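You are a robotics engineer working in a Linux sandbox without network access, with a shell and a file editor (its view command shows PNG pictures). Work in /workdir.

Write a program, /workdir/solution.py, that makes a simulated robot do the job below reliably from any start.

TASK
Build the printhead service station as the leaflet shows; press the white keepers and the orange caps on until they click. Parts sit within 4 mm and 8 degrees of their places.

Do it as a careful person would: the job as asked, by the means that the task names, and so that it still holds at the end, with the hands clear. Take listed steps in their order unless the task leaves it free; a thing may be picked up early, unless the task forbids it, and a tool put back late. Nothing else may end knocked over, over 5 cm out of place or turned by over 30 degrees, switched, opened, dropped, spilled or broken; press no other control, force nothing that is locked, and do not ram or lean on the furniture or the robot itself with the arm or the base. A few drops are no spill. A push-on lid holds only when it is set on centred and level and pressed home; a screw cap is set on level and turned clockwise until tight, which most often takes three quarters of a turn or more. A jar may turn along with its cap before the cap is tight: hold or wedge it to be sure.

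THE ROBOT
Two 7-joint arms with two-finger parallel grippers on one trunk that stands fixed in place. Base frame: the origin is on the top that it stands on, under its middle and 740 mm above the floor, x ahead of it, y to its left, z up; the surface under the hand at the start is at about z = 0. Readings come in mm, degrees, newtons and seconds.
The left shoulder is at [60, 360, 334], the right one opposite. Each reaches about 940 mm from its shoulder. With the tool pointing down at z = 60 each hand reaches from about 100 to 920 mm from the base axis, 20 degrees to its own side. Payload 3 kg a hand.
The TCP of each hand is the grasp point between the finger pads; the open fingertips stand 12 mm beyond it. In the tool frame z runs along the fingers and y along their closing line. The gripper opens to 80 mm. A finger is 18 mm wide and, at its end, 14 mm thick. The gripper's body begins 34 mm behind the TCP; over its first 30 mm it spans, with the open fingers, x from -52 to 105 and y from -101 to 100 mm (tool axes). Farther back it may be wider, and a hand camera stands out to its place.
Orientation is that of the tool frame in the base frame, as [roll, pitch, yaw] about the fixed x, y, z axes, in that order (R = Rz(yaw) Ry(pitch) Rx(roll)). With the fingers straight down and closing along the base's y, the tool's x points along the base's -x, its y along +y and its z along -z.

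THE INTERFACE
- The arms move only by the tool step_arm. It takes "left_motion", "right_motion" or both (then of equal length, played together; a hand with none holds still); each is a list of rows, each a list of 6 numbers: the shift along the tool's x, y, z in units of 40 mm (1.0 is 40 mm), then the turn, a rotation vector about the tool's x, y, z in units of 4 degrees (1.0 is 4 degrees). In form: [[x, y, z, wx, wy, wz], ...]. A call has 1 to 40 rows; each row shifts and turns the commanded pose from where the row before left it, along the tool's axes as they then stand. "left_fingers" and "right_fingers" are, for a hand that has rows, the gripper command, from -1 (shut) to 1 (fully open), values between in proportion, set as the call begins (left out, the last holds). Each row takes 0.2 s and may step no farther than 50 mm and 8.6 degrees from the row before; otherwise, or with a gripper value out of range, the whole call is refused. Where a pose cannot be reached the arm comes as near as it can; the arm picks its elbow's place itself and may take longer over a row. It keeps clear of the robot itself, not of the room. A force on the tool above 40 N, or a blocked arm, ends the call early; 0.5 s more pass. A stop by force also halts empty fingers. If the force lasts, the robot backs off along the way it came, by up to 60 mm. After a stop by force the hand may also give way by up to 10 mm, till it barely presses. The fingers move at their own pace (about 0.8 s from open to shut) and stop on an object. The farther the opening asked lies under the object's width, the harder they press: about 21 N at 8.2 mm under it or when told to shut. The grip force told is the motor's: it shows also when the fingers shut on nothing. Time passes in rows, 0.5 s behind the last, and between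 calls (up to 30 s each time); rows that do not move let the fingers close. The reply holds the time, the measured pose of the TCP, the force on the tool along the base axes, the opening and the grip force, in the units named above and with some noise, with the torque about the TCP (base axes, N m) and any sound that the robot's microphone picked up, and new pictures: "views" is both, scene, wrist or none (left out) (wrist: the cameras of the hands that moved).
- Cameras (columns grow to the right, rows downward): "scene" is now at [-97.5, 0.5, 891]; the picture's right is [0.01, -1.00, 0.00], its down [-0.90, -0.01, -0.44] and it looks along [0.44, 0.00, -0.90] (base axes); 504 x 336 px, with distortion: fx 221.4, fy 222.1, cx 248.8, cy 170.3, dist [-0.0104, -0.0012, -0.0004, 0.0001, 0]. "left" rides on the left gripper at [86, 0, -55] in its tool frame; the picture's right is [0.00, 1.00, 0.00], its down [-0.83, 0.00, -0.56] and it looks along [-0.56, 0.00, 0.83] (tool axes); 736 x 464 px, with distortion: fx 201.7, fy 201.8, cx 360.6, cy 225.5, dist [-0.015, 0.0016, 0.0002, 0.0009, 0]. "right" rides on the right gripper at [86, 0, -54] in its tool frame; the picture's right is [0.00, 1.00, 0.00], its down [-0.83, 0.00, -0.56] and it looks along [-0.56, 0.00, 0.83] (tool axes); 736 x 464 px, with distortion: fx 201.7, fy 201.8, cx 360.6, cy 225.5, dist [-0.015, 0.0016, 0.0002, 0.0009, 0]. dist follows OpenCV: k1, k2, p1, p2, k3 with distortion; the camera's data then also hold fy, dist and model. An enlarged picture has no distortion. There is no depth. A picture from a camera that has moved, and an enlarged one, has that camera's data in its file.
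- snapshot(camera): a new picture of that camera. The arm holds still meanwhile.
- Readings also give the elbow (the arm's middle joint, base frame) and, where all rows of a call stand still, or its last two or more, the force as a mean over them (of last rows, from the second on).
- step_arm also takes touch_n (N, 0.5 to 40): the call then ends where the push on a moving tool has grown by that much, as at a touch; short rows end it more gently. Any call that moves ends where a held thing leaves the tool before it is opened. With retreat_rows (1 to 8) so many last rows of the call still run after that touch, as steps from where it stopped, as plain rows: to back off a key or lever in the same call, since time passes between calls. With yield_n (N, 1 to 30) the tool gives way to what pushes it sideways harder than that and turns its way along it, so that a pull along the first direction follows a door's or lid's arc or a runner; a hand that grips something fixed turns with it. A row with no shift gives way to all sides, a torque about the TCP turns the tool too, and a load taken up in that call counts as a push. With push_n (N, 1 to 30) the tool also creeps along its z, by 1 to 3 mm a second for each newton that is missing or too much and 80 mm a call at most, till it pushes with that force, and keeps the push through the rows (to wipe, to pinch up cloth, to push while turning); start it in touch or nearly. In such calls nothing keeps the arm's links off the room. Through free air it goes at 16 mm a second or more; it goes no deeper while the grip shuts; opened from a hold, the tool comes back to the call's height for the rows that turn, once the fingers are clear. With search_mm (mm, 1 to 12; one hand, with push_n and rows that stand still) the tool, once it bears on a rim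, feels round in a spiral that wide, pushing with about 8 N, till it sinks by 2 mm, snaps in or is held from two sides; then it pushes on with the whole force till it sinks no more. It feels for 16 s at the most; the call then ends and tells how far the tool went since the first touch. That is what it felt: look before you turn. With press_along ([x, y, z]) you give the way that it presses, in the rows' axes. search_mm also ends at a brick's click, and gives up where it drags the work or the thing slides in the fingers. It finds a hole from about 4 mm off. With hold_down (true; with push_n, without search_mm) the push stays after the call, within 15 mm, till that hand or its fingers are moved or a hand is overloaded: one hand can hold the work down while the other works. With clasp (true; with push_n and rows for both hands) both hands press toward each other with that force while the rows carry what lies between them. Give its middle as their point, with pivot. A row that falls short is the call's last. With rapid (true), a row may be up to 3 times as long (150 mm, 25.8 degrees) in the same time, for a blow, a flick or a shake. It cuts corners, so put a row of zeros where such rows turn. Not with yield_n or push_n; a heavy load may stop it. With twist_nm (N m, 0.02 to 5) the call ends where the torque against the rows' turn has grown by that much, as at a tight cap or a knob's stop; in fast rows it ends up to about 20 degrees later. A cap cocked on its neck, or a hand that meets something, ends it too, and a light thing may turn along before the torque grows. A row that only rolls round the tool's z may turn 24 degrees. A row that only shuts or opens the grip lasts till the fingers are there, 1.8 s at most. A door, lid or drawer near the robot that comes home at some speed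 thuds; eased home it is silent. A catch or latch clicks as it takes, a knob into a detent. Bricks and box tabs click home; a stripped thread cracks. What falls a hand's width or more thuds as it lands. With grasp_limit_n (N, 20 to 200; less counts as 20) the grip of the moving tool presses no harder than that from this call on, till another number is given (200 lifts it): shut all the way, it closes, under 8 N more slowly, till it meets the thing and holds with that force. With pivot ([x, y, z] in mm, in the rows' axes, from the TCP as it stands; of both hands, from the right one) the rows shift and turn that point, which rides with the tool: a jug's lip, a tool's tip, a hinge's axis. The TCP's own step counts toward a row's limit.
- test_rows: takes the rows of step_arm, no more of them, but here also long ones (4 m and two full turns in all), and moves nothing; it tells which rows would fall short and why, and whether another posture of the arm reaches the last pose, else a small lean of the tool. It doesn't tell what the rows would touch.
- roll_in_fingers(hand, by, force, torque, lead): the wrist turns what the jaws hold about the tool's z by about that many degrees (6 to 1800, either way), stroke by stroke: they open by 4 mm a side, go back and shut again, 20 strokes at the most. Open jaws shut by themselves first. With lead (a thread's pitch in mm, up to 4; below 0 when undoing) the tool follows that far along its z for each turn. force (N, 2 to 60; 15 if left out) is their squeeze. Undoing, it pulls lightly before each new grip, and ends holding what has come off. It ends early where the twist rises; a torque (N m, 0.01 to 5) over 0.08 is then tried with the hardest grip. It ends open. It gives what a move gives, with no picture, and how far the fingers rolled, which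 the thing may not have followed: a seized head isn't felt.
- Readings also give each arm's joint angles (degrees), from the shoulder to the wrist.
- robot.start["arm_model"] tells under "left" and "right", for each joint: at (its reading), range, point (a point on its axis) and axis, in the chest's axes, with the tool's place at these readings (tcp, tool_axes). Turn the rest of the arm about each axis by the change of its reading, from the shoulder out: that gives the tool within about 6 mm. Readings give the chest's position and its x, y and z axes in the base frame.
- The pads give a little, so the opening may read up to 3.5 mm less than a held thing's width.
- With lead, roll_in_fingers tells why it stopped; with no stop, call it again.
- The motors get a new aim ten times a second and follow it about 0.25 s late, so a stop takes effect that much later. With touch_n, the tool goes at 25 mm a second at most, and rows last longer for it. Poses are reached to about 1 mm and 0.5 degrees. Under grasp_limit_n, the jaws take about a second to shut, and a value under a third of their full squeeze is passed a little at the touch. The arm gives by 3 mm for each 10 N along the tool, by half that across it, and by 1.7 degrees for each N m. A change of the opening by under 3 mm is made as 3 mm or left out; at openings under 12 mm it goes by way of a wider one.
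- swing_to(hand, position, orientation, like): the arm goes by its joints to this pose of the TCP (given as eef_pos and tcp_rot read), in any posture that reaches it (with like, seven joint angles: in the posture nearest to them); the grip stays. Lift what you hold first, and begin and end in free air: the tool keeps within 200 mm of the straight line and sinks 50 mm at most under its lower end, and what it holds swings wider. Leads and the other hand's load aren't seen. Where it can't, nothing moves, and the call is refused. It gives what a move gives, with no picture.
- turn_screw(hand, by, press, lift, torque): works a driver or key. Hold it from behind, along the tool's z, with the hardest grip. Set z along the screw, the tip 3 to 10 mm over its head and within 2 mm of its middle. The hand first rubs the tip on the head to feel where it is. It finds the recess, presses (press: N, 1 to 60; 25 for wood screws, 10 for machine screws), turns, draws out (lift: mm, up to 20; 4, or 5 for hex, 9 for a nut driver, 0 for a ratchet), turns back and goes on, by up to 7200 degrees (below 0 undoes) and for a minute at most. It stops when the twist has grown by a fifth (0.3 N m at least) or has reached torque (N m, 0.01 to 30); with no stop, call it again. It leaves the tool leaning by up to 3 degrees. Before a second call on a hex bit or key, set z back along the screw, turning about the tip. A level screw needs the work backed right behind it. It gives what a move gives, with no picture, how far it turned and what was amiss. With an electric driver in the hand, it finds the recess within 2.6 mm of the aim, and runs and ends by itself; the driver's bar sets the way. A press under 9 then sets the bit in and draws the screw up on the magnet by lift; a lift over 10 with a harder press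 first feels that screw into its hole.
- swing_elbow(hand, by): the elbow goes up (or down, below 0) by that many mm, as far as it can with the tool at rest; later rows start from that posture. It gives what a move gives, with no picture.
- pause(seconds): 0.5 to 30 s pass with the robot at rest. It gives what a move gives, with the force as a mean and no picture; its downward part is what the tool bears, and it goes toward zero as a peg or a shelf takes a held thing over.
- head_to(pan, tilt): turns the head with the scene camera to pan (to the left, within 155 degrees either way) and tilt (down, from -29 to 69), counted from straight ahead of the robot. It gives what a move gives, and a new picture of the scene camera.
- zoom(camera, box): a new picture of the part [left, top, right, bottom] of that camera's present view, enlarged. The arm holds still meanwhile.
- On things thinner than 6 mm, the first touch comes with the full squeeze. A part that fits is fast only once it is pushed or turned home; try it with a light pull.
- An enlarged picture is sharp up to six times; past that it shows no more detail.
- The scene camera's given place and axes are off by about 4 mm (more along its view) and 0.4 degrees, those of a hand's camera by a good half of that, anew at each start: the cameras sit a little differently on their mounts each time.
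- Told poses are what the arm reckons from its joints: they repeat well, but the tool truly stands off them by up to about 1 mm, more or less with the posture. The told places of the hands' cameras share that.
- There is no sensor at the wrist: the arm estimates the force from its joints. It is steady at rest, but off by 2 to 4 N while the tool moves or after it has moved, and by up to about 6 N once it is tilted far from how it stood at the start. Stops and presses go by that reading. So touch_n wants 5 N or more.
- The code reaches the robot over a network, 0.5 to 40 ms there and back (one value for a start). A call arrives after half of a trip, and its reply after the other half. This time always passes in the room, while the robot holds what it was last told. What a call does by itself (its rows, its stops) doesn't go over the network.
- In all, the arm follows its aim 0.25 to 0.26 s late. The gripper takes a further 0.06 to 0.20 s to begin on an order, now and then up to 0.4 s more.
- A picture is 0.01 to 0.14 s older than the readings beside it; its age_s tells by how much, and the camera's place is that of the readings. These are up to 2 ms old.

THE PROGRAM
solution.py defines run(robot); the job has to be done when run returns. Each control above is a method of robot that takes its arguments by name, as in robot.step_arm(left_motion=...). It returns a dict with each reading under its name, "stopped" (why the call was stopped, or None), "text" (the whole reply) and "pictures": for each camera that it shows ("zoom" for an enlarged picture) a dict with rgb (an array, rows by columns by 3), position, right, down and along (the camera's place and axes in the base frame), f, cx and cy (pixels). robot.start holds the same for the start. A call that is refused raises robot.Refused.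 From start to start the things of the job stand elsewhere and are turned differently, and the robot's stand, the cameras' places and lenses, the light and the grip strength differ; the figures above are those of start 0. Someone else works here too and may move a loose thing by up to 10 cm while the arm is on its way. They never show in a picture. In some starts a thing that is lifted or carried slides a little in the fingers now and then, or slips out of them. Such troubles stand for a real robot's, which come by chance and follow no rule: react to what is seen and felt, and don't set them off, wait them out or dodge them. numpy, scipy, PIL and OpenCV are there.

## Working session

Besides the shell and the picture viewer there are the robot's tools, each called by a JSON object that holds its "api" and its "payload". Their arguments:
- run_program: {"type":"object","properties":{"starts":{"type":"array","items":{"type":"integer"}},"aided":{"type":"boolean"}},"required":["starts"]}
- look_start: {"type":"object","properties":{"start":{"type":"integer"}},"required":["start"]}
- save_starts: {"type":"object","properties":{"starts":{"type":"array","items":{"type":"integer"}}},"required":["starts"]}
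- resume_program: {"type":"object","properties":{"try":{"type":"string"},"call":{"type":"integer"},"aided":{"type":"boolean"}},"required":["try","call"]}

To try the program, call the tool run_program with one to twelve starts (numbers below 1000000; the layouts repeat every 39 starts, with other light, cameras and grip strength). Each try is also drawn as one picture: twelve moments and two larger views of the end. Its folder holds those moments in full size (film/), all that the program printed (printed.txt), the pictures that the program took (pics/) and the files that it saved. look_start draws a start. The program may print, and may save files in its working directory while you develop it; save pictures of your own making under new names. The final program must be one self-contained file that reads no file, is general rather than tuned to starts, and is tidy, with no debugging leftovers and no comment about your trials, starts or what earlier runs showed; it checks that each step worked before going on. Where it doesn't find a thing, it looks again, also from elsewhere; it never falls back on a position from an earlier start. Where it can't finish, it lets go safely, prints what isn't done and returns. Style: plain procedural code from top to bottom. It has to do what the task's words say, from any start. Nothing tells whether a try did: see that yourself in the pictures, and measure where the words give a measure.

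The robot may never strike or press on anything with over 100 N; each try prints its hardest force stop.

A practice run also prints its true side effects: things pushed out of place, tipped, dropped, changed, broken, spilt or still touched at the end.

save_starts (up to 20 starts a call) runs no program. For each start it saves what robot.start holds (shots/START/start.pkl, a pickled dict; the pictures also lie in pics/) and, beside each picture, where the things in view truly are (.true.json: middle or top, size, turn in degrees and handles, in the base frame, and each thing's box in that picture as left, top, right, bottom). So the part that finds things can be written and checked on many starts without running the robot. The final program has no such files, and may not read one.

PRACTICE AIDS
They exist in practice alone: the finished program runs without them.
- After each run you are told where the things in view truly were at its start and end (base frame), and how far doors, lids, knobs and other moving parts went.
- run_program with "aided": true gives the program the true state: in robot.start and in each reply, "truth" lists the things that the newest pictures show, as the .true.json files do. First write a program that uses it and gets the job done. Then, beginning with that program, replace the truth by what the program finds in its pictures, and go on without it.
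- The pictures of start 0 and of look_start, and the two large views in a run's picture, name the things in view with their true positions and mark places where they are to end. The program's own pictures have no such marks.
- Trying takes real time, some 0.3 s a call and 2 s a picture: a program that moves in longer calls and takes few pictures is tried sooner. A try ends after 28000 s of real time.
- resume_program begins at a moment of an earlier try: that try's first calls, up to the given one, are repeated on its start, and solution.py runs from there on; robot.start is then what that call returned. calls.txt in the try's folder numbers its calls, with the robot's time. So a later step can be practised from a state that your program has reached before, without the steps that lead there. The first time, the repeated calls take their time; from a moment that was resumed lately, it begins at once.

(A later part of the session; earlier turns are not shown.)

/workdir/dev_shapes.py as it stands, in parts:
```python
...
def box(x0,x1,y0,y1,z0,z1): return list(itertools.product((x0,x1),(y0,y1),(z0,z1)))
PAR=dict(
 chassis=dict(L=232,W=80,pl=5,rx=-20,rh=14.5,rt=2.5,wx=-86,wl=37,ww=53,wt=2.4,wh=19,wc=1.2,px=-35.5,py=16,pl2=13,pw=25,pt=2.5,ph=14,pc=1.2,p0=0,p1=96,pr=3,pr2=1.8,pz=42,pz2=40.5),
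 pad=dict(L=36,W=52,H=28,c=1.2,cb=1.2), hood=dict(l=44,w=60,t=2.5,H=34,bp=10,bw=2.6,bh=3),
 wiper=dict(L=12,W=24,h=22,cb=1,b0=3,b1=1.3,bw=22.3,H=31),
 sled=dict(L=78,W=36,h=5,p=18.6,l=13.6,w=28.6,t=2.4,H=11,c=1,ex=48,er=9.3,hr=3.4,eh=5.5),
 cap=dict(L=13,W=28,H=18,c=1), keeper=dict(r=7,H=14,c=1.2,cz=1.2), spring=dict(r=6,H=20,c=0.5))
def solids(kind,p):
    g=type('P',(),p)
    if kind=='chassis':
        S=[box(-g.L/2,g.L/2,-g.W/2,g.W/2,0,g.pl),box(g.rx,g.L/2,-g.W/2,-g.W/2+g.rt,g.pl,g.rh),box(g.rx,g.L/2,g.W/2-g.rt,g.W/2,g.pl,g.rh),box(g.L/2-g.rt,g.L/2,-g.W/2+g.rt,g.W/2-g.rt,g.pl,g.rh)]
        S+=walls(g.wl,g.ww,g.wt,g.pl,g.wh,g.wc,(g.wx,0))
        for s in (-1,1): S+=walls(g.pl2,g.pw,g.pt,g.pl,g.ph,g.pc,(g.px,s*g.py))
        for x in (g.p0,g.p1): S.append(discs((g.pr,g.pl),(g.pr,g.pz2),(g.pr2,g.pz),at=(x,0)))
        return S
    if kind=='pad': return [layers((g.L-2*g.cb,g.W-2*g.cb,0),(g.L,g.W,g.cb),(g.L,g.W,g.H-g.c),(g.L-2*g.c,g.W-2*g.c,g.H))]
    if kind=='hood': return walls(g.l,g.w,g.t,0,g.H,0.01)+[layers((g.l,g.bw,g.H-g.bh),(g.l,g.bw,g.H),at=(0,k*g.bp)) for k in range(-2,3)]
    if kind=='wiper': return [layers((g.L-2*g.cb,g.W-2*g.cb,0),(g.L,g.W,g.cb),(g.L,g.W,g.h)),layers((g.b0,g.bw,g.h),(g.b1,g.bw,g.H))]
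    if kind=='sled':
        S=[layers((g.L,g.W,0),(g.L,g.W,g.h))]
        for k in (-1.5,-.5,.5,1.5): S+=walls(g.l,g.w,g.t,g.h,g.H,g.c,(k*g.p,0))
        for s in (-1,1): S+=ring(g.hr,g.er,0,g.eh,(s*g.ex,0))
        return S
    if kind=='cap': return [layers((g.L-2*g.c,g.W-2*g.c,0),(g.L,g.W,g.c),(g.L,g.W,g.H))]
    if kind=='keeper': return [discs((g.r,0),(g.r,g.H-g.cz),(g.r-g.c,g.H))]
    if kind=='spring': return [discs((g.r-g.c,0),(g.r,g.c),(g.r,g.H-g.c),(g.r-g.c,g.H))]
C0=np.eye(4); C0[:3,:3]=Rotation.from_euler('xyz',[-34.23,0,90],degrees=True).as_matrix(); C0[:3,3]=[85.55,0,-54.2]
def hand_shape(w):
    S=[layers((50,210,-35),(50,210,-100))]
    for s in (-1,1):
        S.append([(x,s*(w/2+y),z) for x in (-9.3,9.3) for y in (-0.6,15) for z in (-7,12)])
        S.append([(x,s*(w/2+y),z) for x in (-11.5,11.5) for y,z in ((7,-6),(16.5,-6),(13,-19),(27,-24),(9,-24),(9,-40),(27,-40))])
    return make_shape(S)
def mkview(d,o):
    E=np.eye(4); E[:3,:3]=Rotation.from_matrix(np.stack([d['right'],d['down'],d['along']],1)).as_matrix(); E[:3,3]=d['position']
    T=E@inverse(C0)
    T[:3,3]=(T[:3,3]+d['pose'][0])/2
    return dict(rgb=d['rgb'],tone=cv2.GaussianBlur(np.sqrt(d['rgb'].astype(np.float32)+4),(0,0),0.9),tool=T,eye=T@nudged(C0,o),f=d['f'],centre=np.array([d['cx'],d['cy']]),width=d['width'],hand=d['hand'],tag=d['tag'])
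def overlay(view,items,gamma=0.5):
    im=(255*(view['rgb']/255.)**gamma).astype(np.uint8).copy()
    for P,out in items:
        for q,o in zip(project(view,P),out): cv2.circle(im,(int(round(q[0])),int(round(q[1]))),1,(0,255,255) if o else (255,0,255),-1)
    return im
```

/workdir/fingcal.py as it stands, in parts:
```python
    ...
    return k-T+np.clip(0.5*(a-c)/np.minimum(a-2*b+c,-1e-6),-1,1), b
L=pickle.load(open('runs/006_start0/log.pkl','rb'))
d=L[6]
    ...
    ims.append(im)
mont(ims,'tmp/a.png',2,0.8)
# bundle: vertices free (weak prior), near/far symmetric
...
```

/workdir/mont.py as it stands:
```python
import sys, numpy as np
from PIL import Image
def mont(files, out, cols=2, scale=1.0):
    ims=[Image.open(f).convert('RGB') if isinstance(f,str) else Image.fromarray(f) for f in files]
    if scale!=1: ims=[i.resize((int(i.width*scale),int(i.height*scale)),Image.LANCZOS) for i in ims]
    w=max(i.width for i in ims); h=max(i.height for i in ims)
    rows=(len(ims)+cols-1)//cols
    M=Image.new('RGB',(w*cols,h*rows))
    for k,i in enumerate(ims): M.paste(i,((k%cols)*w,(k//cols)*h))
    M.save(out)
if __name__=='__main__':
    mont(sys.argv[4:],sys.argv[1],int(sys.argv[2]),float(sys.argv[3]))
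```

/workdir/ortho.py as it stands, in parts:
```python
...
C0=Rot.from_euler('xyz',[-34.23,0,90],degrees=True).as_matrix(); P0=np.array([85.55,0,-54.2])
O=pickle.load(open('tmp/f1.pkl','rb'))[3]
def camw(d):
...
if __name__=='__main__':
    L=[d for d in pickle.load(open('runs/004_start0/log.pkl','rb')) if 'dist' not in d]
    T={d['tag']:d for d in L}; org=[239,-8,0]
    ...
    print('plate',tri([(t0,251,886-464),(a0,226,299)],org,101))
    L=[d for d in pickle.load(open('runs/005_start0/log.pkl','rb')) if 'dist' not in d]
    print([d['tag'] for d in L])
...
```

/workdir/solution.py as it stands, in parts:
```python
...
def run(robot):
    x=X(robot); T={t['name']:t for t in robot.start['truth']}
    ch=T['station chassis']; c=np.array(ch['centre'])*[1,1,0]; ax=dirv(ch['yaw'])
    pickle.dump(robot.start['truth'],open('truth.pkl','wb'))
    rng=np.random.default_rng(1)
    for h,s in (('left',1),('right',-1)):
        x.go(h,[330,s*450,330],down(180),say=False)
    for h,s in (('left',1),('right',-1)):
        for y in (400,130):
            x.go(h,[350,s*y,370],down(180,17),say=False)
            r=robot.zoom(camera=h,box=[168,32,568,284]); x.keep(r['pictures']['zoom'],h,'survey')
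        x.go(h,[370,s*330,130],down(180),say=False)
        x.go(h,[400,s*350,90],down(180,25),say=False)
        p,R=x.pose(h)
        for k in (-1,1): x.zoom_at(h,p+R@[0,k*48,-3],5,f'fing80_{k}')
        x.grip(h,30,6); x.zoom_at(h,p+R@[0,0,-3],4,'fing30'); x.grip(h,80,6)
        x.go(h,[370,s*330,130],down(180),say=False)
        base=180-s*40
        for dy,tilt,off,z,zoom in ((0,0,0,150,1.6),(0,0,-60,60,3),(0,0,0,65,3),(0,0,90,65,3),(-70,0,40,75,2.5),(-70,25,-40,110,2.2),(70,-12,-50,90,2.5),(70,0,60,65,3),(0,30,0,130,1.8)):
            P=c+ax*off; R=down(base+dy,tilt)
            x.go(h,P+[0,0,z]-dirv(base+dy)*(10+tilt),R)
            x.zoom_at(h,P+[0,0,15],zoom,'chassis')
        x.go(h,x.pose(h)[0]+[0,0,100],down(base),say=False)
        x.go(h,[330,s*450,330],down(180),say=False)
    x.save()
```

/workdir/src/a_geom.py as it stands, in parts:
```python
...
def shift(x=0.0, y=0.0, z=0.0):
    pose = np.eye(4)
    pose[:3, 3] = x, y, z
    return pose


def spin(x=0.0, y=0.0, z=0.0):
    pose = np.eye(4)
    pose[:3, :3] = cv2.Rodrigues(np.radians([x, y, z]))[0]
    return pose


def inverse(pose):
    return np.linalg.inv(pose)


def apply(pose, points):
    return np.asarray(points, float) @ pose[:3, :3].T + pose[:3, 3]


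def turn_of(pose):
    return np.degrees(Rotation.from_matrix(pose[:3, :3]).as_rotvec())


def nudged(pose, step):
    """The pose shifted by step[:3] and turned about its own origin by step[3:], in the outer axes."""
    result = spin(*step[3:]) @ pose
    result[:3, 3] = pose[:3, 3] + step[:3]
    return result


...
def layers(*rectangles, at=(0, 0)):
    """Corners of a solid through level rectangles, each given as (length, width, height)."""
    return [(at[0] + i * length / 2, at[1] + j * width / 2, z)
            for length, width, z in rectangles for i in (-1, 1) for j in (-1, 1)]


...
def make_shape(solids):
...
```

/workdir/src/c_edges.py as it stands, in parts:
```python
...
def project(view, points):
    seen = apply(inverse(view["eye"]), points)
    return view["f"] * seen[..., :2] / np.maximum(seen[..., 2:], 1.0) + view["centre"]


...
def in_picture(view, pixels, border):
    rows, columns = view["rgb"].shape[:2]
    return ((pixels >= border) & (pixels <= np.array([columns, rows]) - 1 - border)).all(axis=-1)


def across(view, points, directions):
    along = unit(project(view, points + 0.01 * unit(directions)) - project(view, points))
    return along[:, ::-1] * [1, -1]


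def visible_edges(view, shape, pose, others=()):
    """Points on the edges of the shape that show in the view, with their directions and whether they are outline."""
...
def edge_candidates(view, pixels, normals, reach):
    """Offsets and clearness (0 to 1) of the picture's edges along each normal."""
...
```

```bash
cd /workdir
cat > ba.py <<'EOF'
import pickle,sys
exec(open('/workdir/dev_shapes.py').read())
from mont import mont
np.set_printoptions(suppress=True,linewidth=170,precision=2)
names,FX,FE,O0=pickle.load(open('tmp/f1.pkl','rb')); idx={k:i for i,k in enumerate(names)}
class BA:
    def __init__(s): s.x=[];s.x0=[];s.sig=[];s.terms=[];s.lin=[]
    def add(s,v,sig,x0=None):
        v=np.atleast_1d(np.array(v,float)).ravel(); i=np.arange(len(s.x),len(s.x)+len(v)); s.x=np.r_[s.x,v]; s.x0=np.r_[s.x0,v if x0 is None else x0]; s.sig=np.r_[s.sig,np.broadcast_to(sig,v.shape)]; return i
    def step(s,reach,sigmas):
        G=[]
        for mk in s.terms:
            r=mk(s.x)
            if r is None: continue
            view,ii,fun,n=r   # fun(x)->pixels
            uv=fun(s.x); J=[]
            for i in ii:
                x=s.x.copy(); x[i]+=1e-3; J.append(((fun(x)-uv)*n).sum(1)/1e-3)
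            off,cl=edge_candidates(view,uv,n,reach); G.append((view,ii,np.array(J).T,off,cl))
        dx=np.zeros(len(s.x)); s.stat=[]
        for sg in sigmas:
            H=np.diag(1/s.sig**2); g=-(s.x-s.x0)/s.sig**2; s.stat=[]
            for ii,c,b,w in s.lin: H[np.ix_(ii,ii)]+=w*np.outer(c,c); g[ii]+=w*np.array(c)*(b-np.dot(c,s.x[ii]))
            for view,ii,J,off,cl in G:
                w=cl*np.exp(-0.5*((off-(J@dx[ii])[:,None])/sg)**2); W=w.sum(1); t=(w*off).sum(1)/np.maximum(W,1e-9); ww=W/(W+0.15)
                s.stat.append((view['tag'],len(W),ww.mean(),np.sqrt((ww*(t-J@dx[ii])**2).sum()/ww.sum())))
                ww=ww/max(sg,1)**2
                H[np.ix_(ii,ii)]+=J.T@(J*ww[:,None]); g[ii]+=J.T@(ww*t)
            dx=np.linalg.solve(H,g)
        s.x=s.x+dx; s.cov=np.linalg.inv(H)
def finger_term(v,io,iF):
    fr=np.linspace(0.05,0.95,14); a=[idx[e[0]] for e in FE]; b=[idx[e[1]] for e in FE]
    def pts(x):
        X=x[iF].reshape(-1,3); P=(X[a][:,None]+fr[None,:,None]*(X[b]-X[a])[:,None]).reshape(-1,3); D=np.repeat(X[b]-X[a],len(fr),0)
        return np.concatenate([P*[1,s,1]+[0,s*v['width']/2,0] for s in (-1,1)]),np.concatenate([D*[1,s,1] for s in (-1,1)])
    def mk(x):
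        vv=lambda x:dict(v,eye=nudged(C0,x[io]))
        P,D=pts(x); ok=in_picture(v,project(vv(x),P),5)
        return v,np.r_[io,iF],lambda x:project(vv(x),pts(x)[0][ok]),across(vv(x),P[ok],D[ok])
    return mk
def part_term(v,io,iv,ip,T0,kind,ig):
    keys=list(PAR[kind]); hs=hand_shape(v['width'])
    def mk(x):
        vv=lambda x:dict(v,eye=v['tool']@nudged(np.eye(4),x[iv])@nudged(C0,x[io]))
        sh=make_shape(solids(kind,dict(zip(keys,x[ig])))); T=nudged(T0,x[ip])
        e=visible_edges(vv(x),sh,T,[(hs,v['tool'])]); ed=sh['edges'][e['edge']]
        def pts(x):
            V=np.concatenate(solids(kind,dict(zip(keys,x[ig])))); return apply(nudged(T0,x[ip]),V[ed[:,0]]+e['part'][:,None]*(V[ed[:,1]]-V[ed[:,0]]))
        v['ov']=lambda x:overlay(vv(x),[(pts(x),e['outline'])])
        return v,np.r_[io,iv,ip,ig],lambda x:project(vv(x),pts(x)),across(vv(x),pts(x),e['directions']@T[:3,:3].T)
    return mk
if __name__=='__main__':
    B=BA(); iF=B.add(FX,0.3); ig=B.add(list(PAR['chassis'].values()),0.7)
    B.sig[ig[0]]=B.sig[ig[1]]=0.3; B.sig[ig[list(PAR['chassis']).index('p0')]]=.3
    for e in FE:
        i=np.r_[iF[3*idx[e[0]]:][:3]]; j=iF[3*idx[e[1]]:][:3]
    B.x0=B.x0.copy(); S={}; CV=[]
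    for s in (2,5,13,14):
        L=pickle.load(open(f'runs/007_start{s}/log.pkl','rb')); ch=[t for t in pickle.load(open(f'runs/007_start{s}/truth.pkl','rb')) if t['name']=='station chassis'][0]
        T0=shift(*ch['centre'][:2])@spin(z=ch['yaw'])
        for h in ('left','right'):
            V=[mkview(d,np.zeros(6)) for d in L if d['hand']==h]
            b=BA(); io=b.add(np.zeros(6),[2.5]*3+[.25]*3); jF=b.add(FX,1e-3)
            b.terms=[finger_term(v,io,jF) for v in V if v['tag'].startswith('fing80')]
            b.step(60,[40,30,20,14,10,7,5]); b.step(10,[5,3,2,1,1]); print(s,h,b.x[io],[np.round(q[2:],2) for q in b.stat])
            io=B.add(b.x[io],[2.5]*3+[.25]*3,np.zeros(6)); ip=B.add(np.zeros(6),[1,1,1,.1,.1,.5]); S[s,h]=(io,ip,[])
            for v in V:
                if v['tag'].startswith('fing'): B.terms.append(finger_term(v,io,iF))
                elif v['tag']=='chassis':
                    iv=B.add(np.zeros(6),[.25]*3+[.06]*3); S[s,h][2].append(iv); B.terms.append(part_term(v,io,iv,ip,T0,'chassis',ig)); CV.append(v)
    sig=B.sig.copy(); B.sig[iF]=1e-3; B.sig[ig]=1e-3
    B.step(14,[8,6,4,3]); B.sig[ig]=sig[ig]; B.step(8,[4,3,2,2]); B.step(6,[3,2,1.5,1]); B.sig=sig
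    B.step(4,[1.5,1,1]); B.step(4,[1,1,.7])
    print({k:round(v,2) for k,v in zip(PAR['chassis'],B.x[ig].tolist())})
    for k,(io,ip,iv) in S.items(): print(k,B.x[io],B.x[ip],'view rms',np.sqrt(np.mean([B.x[i]**2 for i in iv],0)))
    print('mean cam',np.mean([B.x[v[0]] for v in S.values()],0),'mean pose',np.mean([B.x[v[1]] for v in S.values()],0))
    print('finger shift',(B.x[iF].reshape(-1,3)-FX).mean(0))
    for t in ('fing80_1','fing30','chassis'): print(t,np.mean([q[1:] for q in B.stat if q[0]==t],0))
    pickle.dump((B.x,iF,ig,S),open('tmp/ba.pkl','wb'))
    mont([CV[i]['ov'](B.x) for i in (0,1,14,25)],'tmp/a.png',2)
EOF
time python3 ba.py
```

```text
2 left [ 0.76  0.28  2.3  -0.06  0.14  0.28] [array([0.85, 0.55]), array([0.86, 0.35])]
2 right [-1.97 -0.61  0.03 -0.18 -0.03 -0.26] [array([0.84, 0.43]), array([0.85, 0.51])]
5 left [ 1.08  1.68 -4.95  0.08 -0.09  0.05] [array([0.84, 0.55]), array([0.84, 0.4 ])]
5 right [-0.7   0.29  4.59 -0.07 -0.26  0.  ] [array([0.86, 0.3 ]), array([0.84, 0.55])]
13 left [-1.43  0.82 -2.49  0.29 -0.22  0.17] [array([0.83, 0.64]), array([0.84, 0.48])]
13 right [-1.74 -1.33  0.54 -0.21 -0.36  0.06] [array([0.85, 0.42]), array([0.83, 0.63])]
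14 left [ 0.1   2.26 -1.95 -0.11 -0.12 -0.12] [array([0.83, 0.59]), array([0.84, 0.39])]
14 right [ 0.48  0.02  0.33 -0.12 -0.09 -0.09] [array([0.85, 0.4 ]), array([0.84, 0.52])]
{'L': 231.68, 'W': 79.73, 'pl': 2.89, 'rx': -19.84, 'rh': 11.89, 'rt': 2.69, 'wx': -86.07, 'wl': 36.79, 'ww': 52.78, 'wt': 3.06, 'wh': 17.28, 'wc': 1.5, 'px': -36.01, 'py': 16.0, 'pl2': 12.53, 'pw': 24.55, 'pt': 3.08, 'ph': 12.28, 'pc': 1.19, 'p0': 0.03, 'p1': 96.08, 'pr': 3.02, 'pr2': 1.81, 'pz': 39.38, 'pz2': 37.89}
(2, 'left') [ 0.98  0.14  2.49 -0.1   0.15  0.22] [ 0.01  0.1   2.76 -0.14  0.07  0.36] view rms [0.12 0.15 0.18 0.03 0.03 0.03]
(2, 'right') [-1.73 -0.36  0.24 -0.11 -0.03 -0.17] [ 0.42  0.33  2.82 -0.07  0.02  0.4 ] view rms [0.1  0.16 0.21 0.04 0.05 0.05]
(5, 'left') [ 1.31  1.26 -4.85 -0.03 -0.04 -0.1 ] [-0.67  0.28  2.61 -0.02  0.05 -0.5 ] view rms [0.1  0.07 0.15 0.03 0.02 0.03]
(5, 'right') [-0.5   0.51  4.68 -0.02 -0.19  0.09] [-0.66  0.68  2.82  0.02  0.03 -0.39] view rms [0.23 0.17 0.24 0.04 0.04 0.06]
(13, 'left') [-1.24  0.45 -2.38  0.18 -0.16  0.03] [-0.83 -0.54  2.61 -0.09  0.13 -0.11] view rms [0.08 0.22 0.1  0.04 0.02 0.04]
(13, 'right') [-1.51 -1.08  0.73 -0.14 -0.34  0.16] [-0.25 -0.21  2.77 -0.03  0.11 -0.1 ] view rms [0.1  0.13 0.14 0.03 0.04 0.03]
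(14, 'left') [ 0.3   1.81 -1.9  -0.24 -0.03 -0.29] [ 0.32  0.22  2.73  0.04  0.06 -0.09] view rms [0.17 0.09 0.19 0.03 0.03 0.02]
(14, 'right') [ 0.69  0.18  0.42 -0.08 -0.01 -0.03] [-0.45  0.75  2.03  0.14  0.12  0.05] view rms [0.23 0.1  0.15 0.04 0.03 0.03]
mean cam [-0.21  0.37 -0.07 -0.07 -0.08 -0.01] mean pose [-0.26  0.2   2.65 -0.02  0.07 -0.05]
finger shift [0.1  0.08 0.13]
fing80_1 [124.62   0.84   0.37]
fing30 [239.5    0.85   0.33]
chassis [883.26   0.68   0.49]
real	0m57.582s
user	1m31.954s
sys	0m1.524s
```

View /workdir/tmp/a.png

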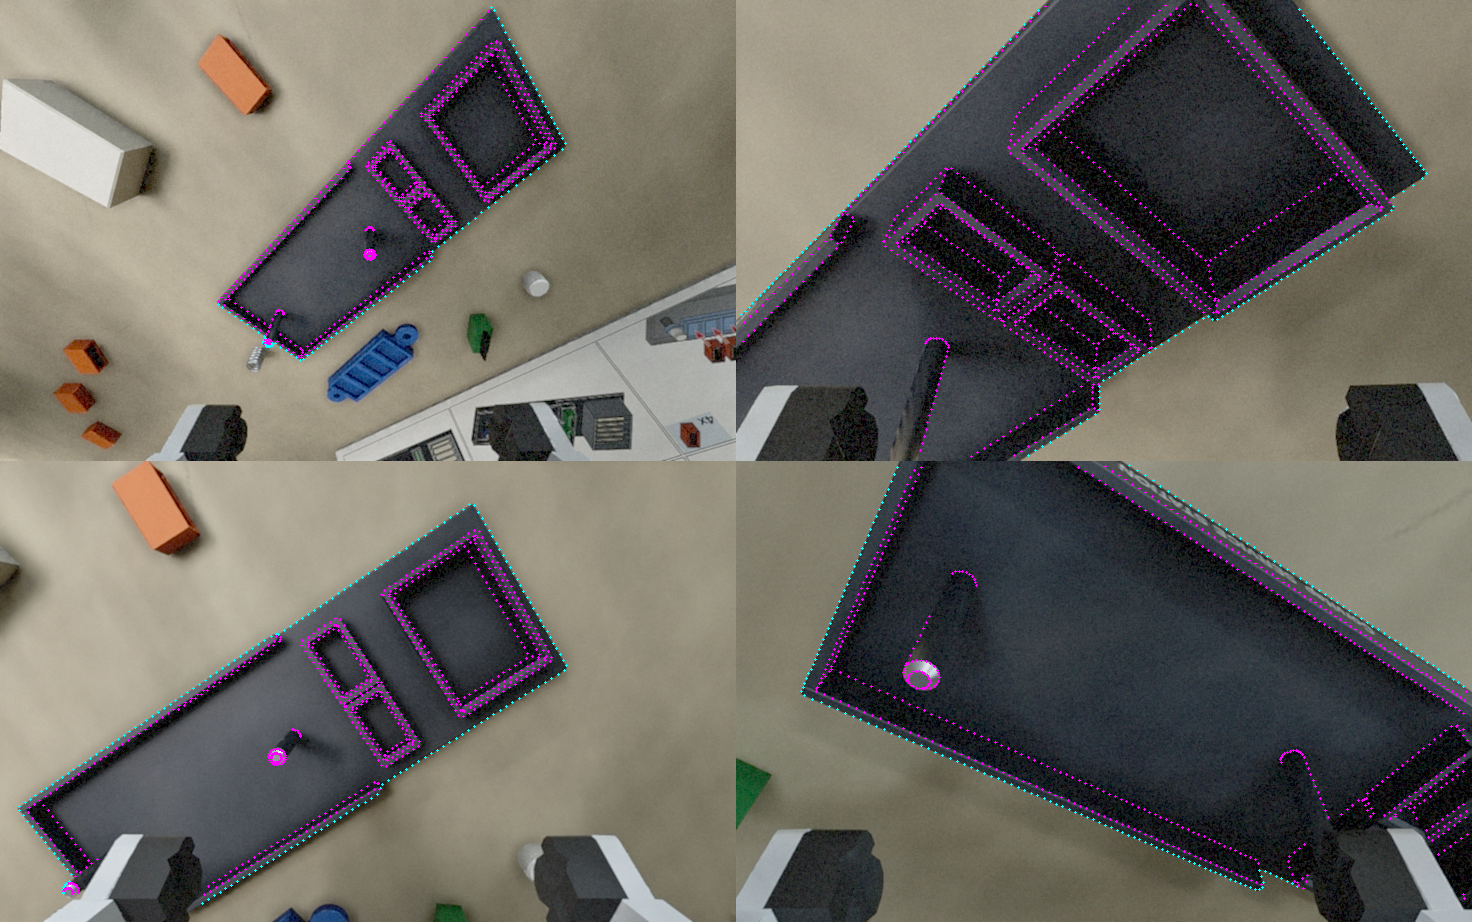

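```bash
cd /workdir; python3 - <<'EOF'
s=open('dev_shapes.py').read()
s=s.replace("chassis=dict(L=232,W=80,pl=5,rx=-20,rh=14.5,rt=2.5,wx=-86,wl=37,ww=53,wt=2.4,wh=19,wc=1.2,px=-35.5,py=16,pl2=13,pw=25,pt=2.5,ph=14,pc=1.2,p0=0,p1=96,pr=3,pr2=1.8,pz=42,pz2=40.5)",
"chassis=dict(L=232,W=80,pb=2,bv=0.5,pl=6,rx=-20,rh=15,rt=3,wx=-86,wl=36.8,ww=52.8,wt=3,wh=20,wc=1.5,px=-36,py=16,pl2=12.6,pw=24.6,pt=3,ph=15,pc=1.2,p0=0,p1=96,pr=3,pr2=1.8,pz=42,pz2=40.5)")
s=s.replace("S=[box(-g.L/2,g.L/2,-g.W/2,g.W/2,0,g.pl),box(g.rx,g.L/2,-g.W/2,-g.W/2+g.rt,g.pl,g.rh),box(g.rx,g.L/2,g.W/2-g.rt,g.W/2,g.pl,g.rh),box(g.L/2-g.rt,g.L/2,-g.W/2+g.rt,g.W/2-g.rt,g.pl,g.rh)]",
"S=[layers((g.L,g.W,g.pb),(g.L,g.W,g.pl)),box(g.rx,g.L/2,-g.W/2,-g.W/2+g.rt,g.pl,g.rh),box(g.rx,g.L/2,g.W/2-g.rt,g.W/2,g.pl,g.rh),box(g.L/2-g.rt,g.L/2,-g.W/2+g.rt,g.W/2-g.rt,g.pl,g.rh)]")
s=s.replace("bv=0.5,","").replace("rh=15,","rh=14.6,").replace("pb=2,","pb=2.6,").replace("pl=6,","pl=5.6,")
open('dev_shapes.py','w').write(s)
s=open('ba.py').read()
s=s.replace("iF=B.add(FX,0.3)","iF=B.add(FX,0.4)").replace("    B.x0=B.x0.copy(); S={}","    B.sig[ig[list(PAR['chassis']).index('pz')]]=.002\n    B.x0=B.x0.copy(); S={}").replace("[1,1,1,.1,.1,.5]","[1,1,.5,.1,.1,.5]")
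s=s.replace("B.step(4,[1.5,1,1]); B.step(4,[1,1,.7])","B.step(4,[1.5,1,1]); B.step(4,[1,1,.7]); B.step(4,[1,1,.7])")
s=s.replace("print(s,h,b.x[io],[np.round(q[2:],2) for q in b.stat])","")
open('ba.py','w').write(s)
EOF
python3 ba.py
cat > ba2.py <<'EOF'
from ba import *
x,iF,ig,S=pickle.load(open('tmp/ba.pkl','rb')); F2=x[iF].reshape(-1,3)
for k in names: print(k,F2[idx[k]],end='; ')
print()
def calib(V):
    b=BA(); io=b.add(np.zeros(6),[2.5]*3+[.25]*3); jF=b.add(F2,1e-3)
    b.terms=[finger_term(v,io,jF) for v in V]
    b.step(60,[40,30,20,14,10,7,5]); b.step(10,[5,3,2,1,1]); return b.x[io]
for (s,h),(io,ip,iv) in S.items():
    L=pickle.load(open(f'runs/007_start{s}/log.pkl','rb'))
    o=calib([mkview(d,np.zeros(6)) for d in L if d['hand']==h and d['tag'].startswith('fing80')])
    A=nudged(C0,o)@inverse(nudged(C0,x[io])); print(s,h,'at tcp',apply(A,[0,0,0]),'at 50 below',apply(A,[0,0,50])-[0,0,50],turn_of(A))
L=pickle.load(open('runs/006_start0/log.pkl','rb'))
O={h:calib([mkview(d,np.zeros(6)) for d in L if d['hand']==h and d['tag'].startswith('fing80')]) for h in ('left','right')}
A=[d for d in pickle.load(open('runs/004_start0/log.pkl','rb')) if 'dist' not in d]; Bb=[d for d in pickle.load(open('runs/005_start0/log.pkl','rb')) if 'dist' not in d]
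lie=lambda x,y,yaw:shift(x,y,6.5)@spin(z=yaw)@spin(y=90)@shift(z=-9)
jobs=[('pad',shift(360,235)@spin(z=-148),Bb[2:4]),('wiper',shift(396,95)@spin(z=-56),Bb[4:6]),('hood',shift(94,150)@spin(z=-91),Bb[6:8]),('sled',shift(121,42)@spin(z=-107),Bb[8:10]),
 ('cap',lie(353,-88,136+180),[d for d in A if d['tag']=='cap']),('keeper',shift(407,-31),[d for d in A if d['tag']=='keeper']),('spring',shift(290,-167),[d for d in A if d['tag'].startswith('spring')])]
ims=[]
for kind,T0,D in jobs:
    B=BA(); ig=B.add(list(PAR[kind].values()),0.5); ip=B.add(np.zeros(6),[1,1,.2,.05,.05,1]); V=[mkview(d,O[d['hand']]) for d in D]
    if 'H' in PAR[kind]: B.sig[ig[list(PAR[kind]).index('H')]]=.02
    for v in V: B.terms.append(part_term(v,B.add(O[v['hand']],1e-3),B.add(np.zeros(6),[.15]*3+[.04]*3),ip,T0,kind,ig))
    sig=B.sig.copy(); B.sig[ig]=1e-3; B.step(14,[8,6,4,3]); B.sig=sig; B.step(8,[4,3,2,2]); B.step(5,[2,1.5,1,1]);B.step(5,[2,1.5,1,1])
    print(kind,{k:round(v,2) for k,v in zip(PAR[kind],B.x[ig].tolist())},B.x[ip],[np.round(q[1:],2) for q in B.stat]); ims.append(V[-1 if kind=='sled' else 0]['ov'](B.x))
    if kind=='sled': ims.append(V[0]['ov'](B.x))
mont(ims,'tmp/a.png',2)
EOF
python3 ba2.py
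```

```text
{'L': 231.58, 'W': 79.73, 'pb': 2.83, 'pl': 5.52, 'rx': -19.85, 'rh': 14.52, 'rt': 2.72, 'wx': -86.03, 'wl': 36.76, 'ww': 52.74, 'wt': 3.06, 'wh': 19.92, 'wc': 1.5, 'px': -36.01, 'py': 15.99, 'pl2': 12.52, 'pw': 24.53, 'pt': 3.07, 'ph': 14.92, 'pc': 1.19, 'p0': 0.01, 'p1': 96.01, 'pr': 3.02, 'pr2': 1.8, 'pz': 42.0, 'pz2': 40.52}
(2, 'left') [ 0.98  0.15  2.47 -0.1   0.14  0.22] [-0.01  0.07  0.24 -0.14  0.08  0.37] view rms [0.15 0.15 0.17 0.03 0.03 0.03]
(2, 'right') [-1.74 -0.35  0.21 -0.11 -0.03 -0.17] [ 0.4   0.28  0.3  -0.07  0.03  0.41] view rms [0.1  0.16 0.19 0.04 0.05 0.04]
(5, 'left') [ 1.31  1.27 -4.88 -0.03 -0.04 -0.1 ] [-0.7   0.26  0.09 -0.02  0.05 -0.5 ] view rms [0.09 0.07 0.13 0.03 0.02 0.03]
(5, 'right') [-0.51  0.51  4.65 -0.02 -0.19  0.09] [-0.69  0.66  0.29  0.02  0.04 -0.38] view rms [0.24 0.17 0.21 0.04 0.04 0.06]
(13, 'left') [-1.24  0.45 -2.4   0.18 -0.17  0.03] [-0.86 -0.56  0.1  -0.09  0.14 -0.11] view rms [0.08 0.21 0.09 0.04 0.02 0.04]
(13, 'right') [-1.52 -1.09  0.7  -0.15 -0.34  0.16] [-0.27 -0.24  0.23 -0.03  0.11 -0.1 ] view rms [0.11 0.13 0.15 0.03 0.04 0.04]
(14, 'left') [ 0.29  1.82 -1.93 -0.23 -0.03 -0.29] [ 0.3   0.25  0.21  0.04  0.06 -0.09] view rms [0.19 0.1  0.18 0.03 0.03 0.02]
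(14, 'right') [ 0.68  0.18  0.38 -0.08 -0.02 -0.03] [-0.46  0.76 -0.48  0.14  0.12  0.05] view rms [0.22 0.1  0.15 0.04 0.04 0.03]
mean cam [-0.22  0.37 -0.1  -0.07 -0.09 -0.01] mean pose [-0.28  0.19  0.12 -0.02  0.08 -0.05]
finger shift [0.09 0.08 0.12]
fing80_1 [124.62   0.84   0.36]
fing30 [239.75   0.85   0.33]
chassis [883.04   0.68   0.49]
A [ 8.93  9.36 -5.87]; E [8.83 9.41 7.76]; T1 [ 7.14  9.76 11.01]; T2 [ 7.1  -0.49 10.79]; C [-8.69  8.06 -5.68]; D [-8.8   0.1  -5.41]; G [-8.66 -0.04  0.66]; A2 [ 8.74  7.97 -6.01]; C2 [-7.51  7.97 -6.04]; W1 [ 8.77 14.41 -5.89]; W2 [ 8.79 14.29  7.6 ]; W5 [ 8.82 15.93 -6.18]; W6 [ 10.14  23.25 -19.19]; W7 [-8.83  8.22 -6.64]; W8 [-10.06  15.01 -18.12]; W3 [ 7.2  14.46 11.  ]; W4 [ 7.38 10.5  10.89]; R1 [-8.73  0.    5.29]; R2 [-8.78  0.16  8.87]; 
2 left at tcp [ 0.02  0.03 -0.01] at 50 below [ 0.06 -0.01 -0.01] [0.04 0.05 0.06]
2 right at tcp [ 0.02 -0.06 -0.01] at 50 below [ 0.07  0.   -0.01] [-0.07  0.06 -0.1 ]
5 left at tcp [-0.02  0.06  0.02] at 50 below [-0.02 -0.03  0.02] [0.11 0.01 0.14]
5 right at tcp [-0.01 -0.04  0.01] at 50 below [-0.02 -0.    0.01] [-0.05 -0.01 -0.08]
13 left at tcp [ 0.01  0.06 -0.  ] at 50 below [ 0.01 -0.03 -0.  ] [0.1  0.   0.14]
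13 right at tcp [ 0.02 -0.06 -0.01] at 50 below [ 0.05  0.   -0.01] [-0.07  0.04 -0.1 ]
14 left at tcp [-0.02  0.08  0.01] at 50 below [-0.04 -0.03  0.01] [ 0.13 -0.02  0.18]
14 right at tcp [-0.01 -0.04  0.01] at 50 below [-0.03 -0.01  0.01] [-0.04 -0.02 -0.07]
pad {'L': 36.15, 'W': 52.17, 'H': 28.0, 'c': 1.04, 'cb': 0.85} [-0.18 -0.06 -0.01 -0.01 -0.02  0.07] [array([366.  ,   0.83,   0.18]), array([353.  ,   0.81,   0.19])]
wiper {'L': 11.98, 'W': 24.0, 'h': 20.99, 'cb': 0.73, 'b0': 3.23, 'b1': 1.44, 'bw': 22.03, 'H': 31.0} [ 0.17 -0.31  0.1  -0.03 -0.    0.15] [array([266.  ,   0.85,   0.23]), array([261.  ,   0.79,   0.37])]
hood {'l': 44.16, 'w': 60.67, 't': 2.85, 'H': 33.93, 'bp': 10.13, 'bw': 3.04, 'bh': 3.98} [-0.29  0.61 -1.33  0.13 -0.01 -0.64] [array([1015.  ,    0.81,    0.52]), array([1021.  ,    0.8 ,    0.53])]
sled {'L': 77.86, 'W': 35.17, 'h': 5.95, 'p': 19.02, 'l': 13.53, 'w': 28.61, 't': 2.93, 'H': 10.99, 'c': 1.18, 'ex': 48.22, 'er': 9.55, 'hr': 3.34, 'eh': 5.44} [-0.32 -0.16 -0.1  -0.03  0.04 -0.37] [array([796.  ,   0.74,   0.58]), array([1033.  ,    0.78,    0.61])]
cap {'L': 13.15, 'W': 28.34, 'H': 17.88, 'c': 0.85} [ 0.58 -0.67 -0.77  0.05  0.03  0.06] [array([213.  ,   0.85,   0.38]), array([263.  ,   0.86,   0.3 ])]
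keeper {'r': 7.09, 'H': 13.98, 'c': 1.0, 'cz': 1.11} [ 0.31 -0.47 -0.24 -0.   -0.02  0.19] [array([140.  ,   0.79,   0.43])]
spring {'r': 5.99, 'H': 20.0, 'c': 0.48} [-0.06 -0.57 -0.18  0.01  0.02 -0.19] [array([128. ,   0.7,   0.8]), array([201.  ,   0.72,   0.81])]
```

View /workdir/tmp/a.png

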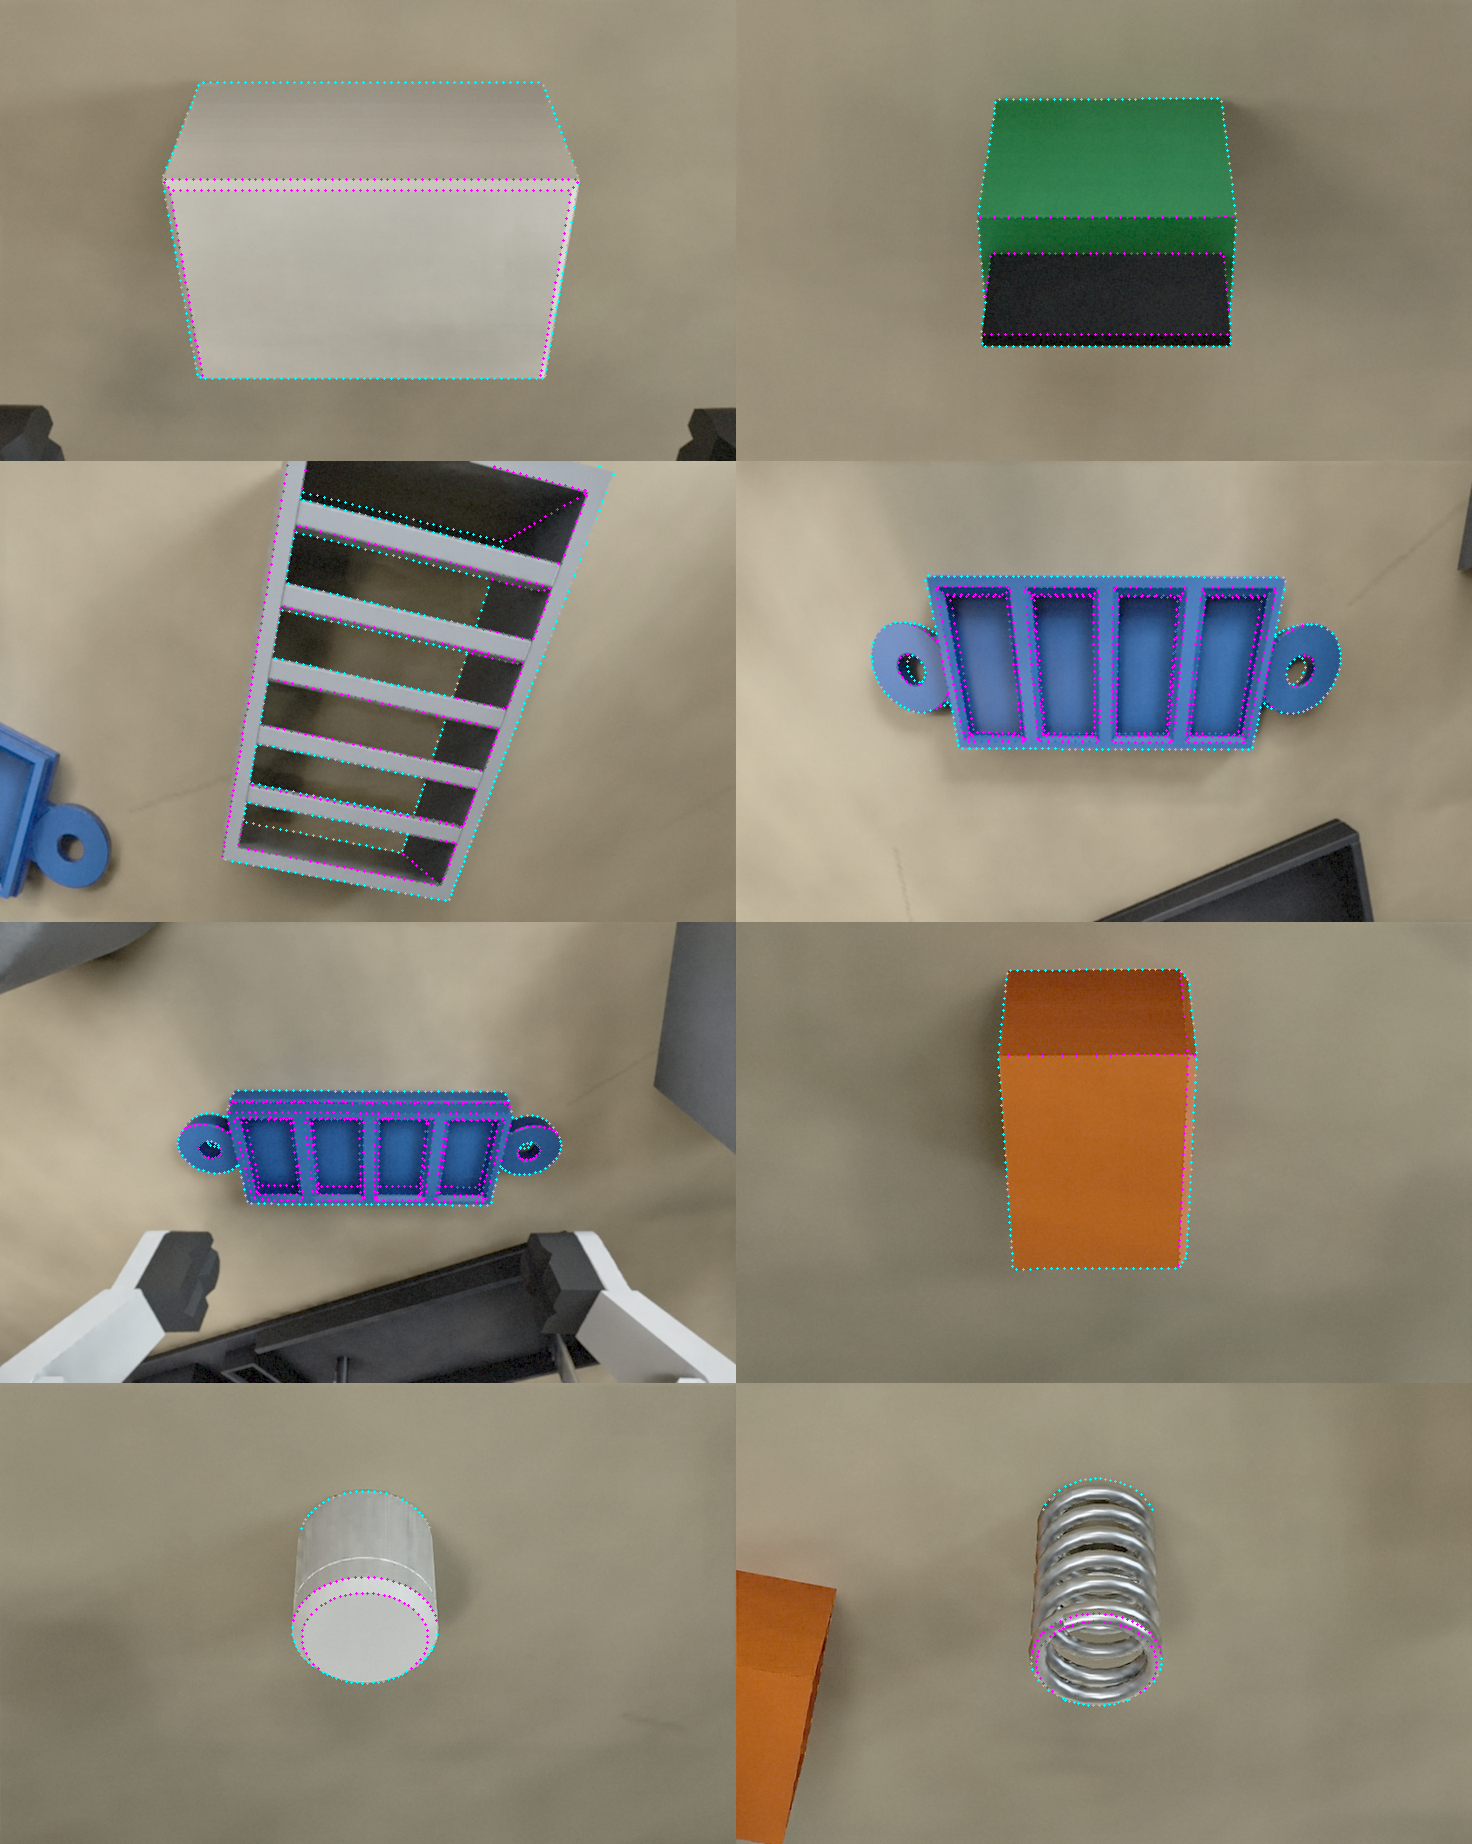

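```bash
cd /workdir
python3 - <<'EOF'
import pickle
from mont import mont
A=[d['rgb'] for d in pickle.load(open('runs/007_start2/log.pkl','rb')) if d['tag']=='survey']
B=[d['rgb'] for d in pickle.load(open('runs/007_start5/log.pkl','rb')) if d['tag']=='survey']
mont(A+B[1:3],'tmp/a.png',2)
EOF
```

```text
(no output)
```

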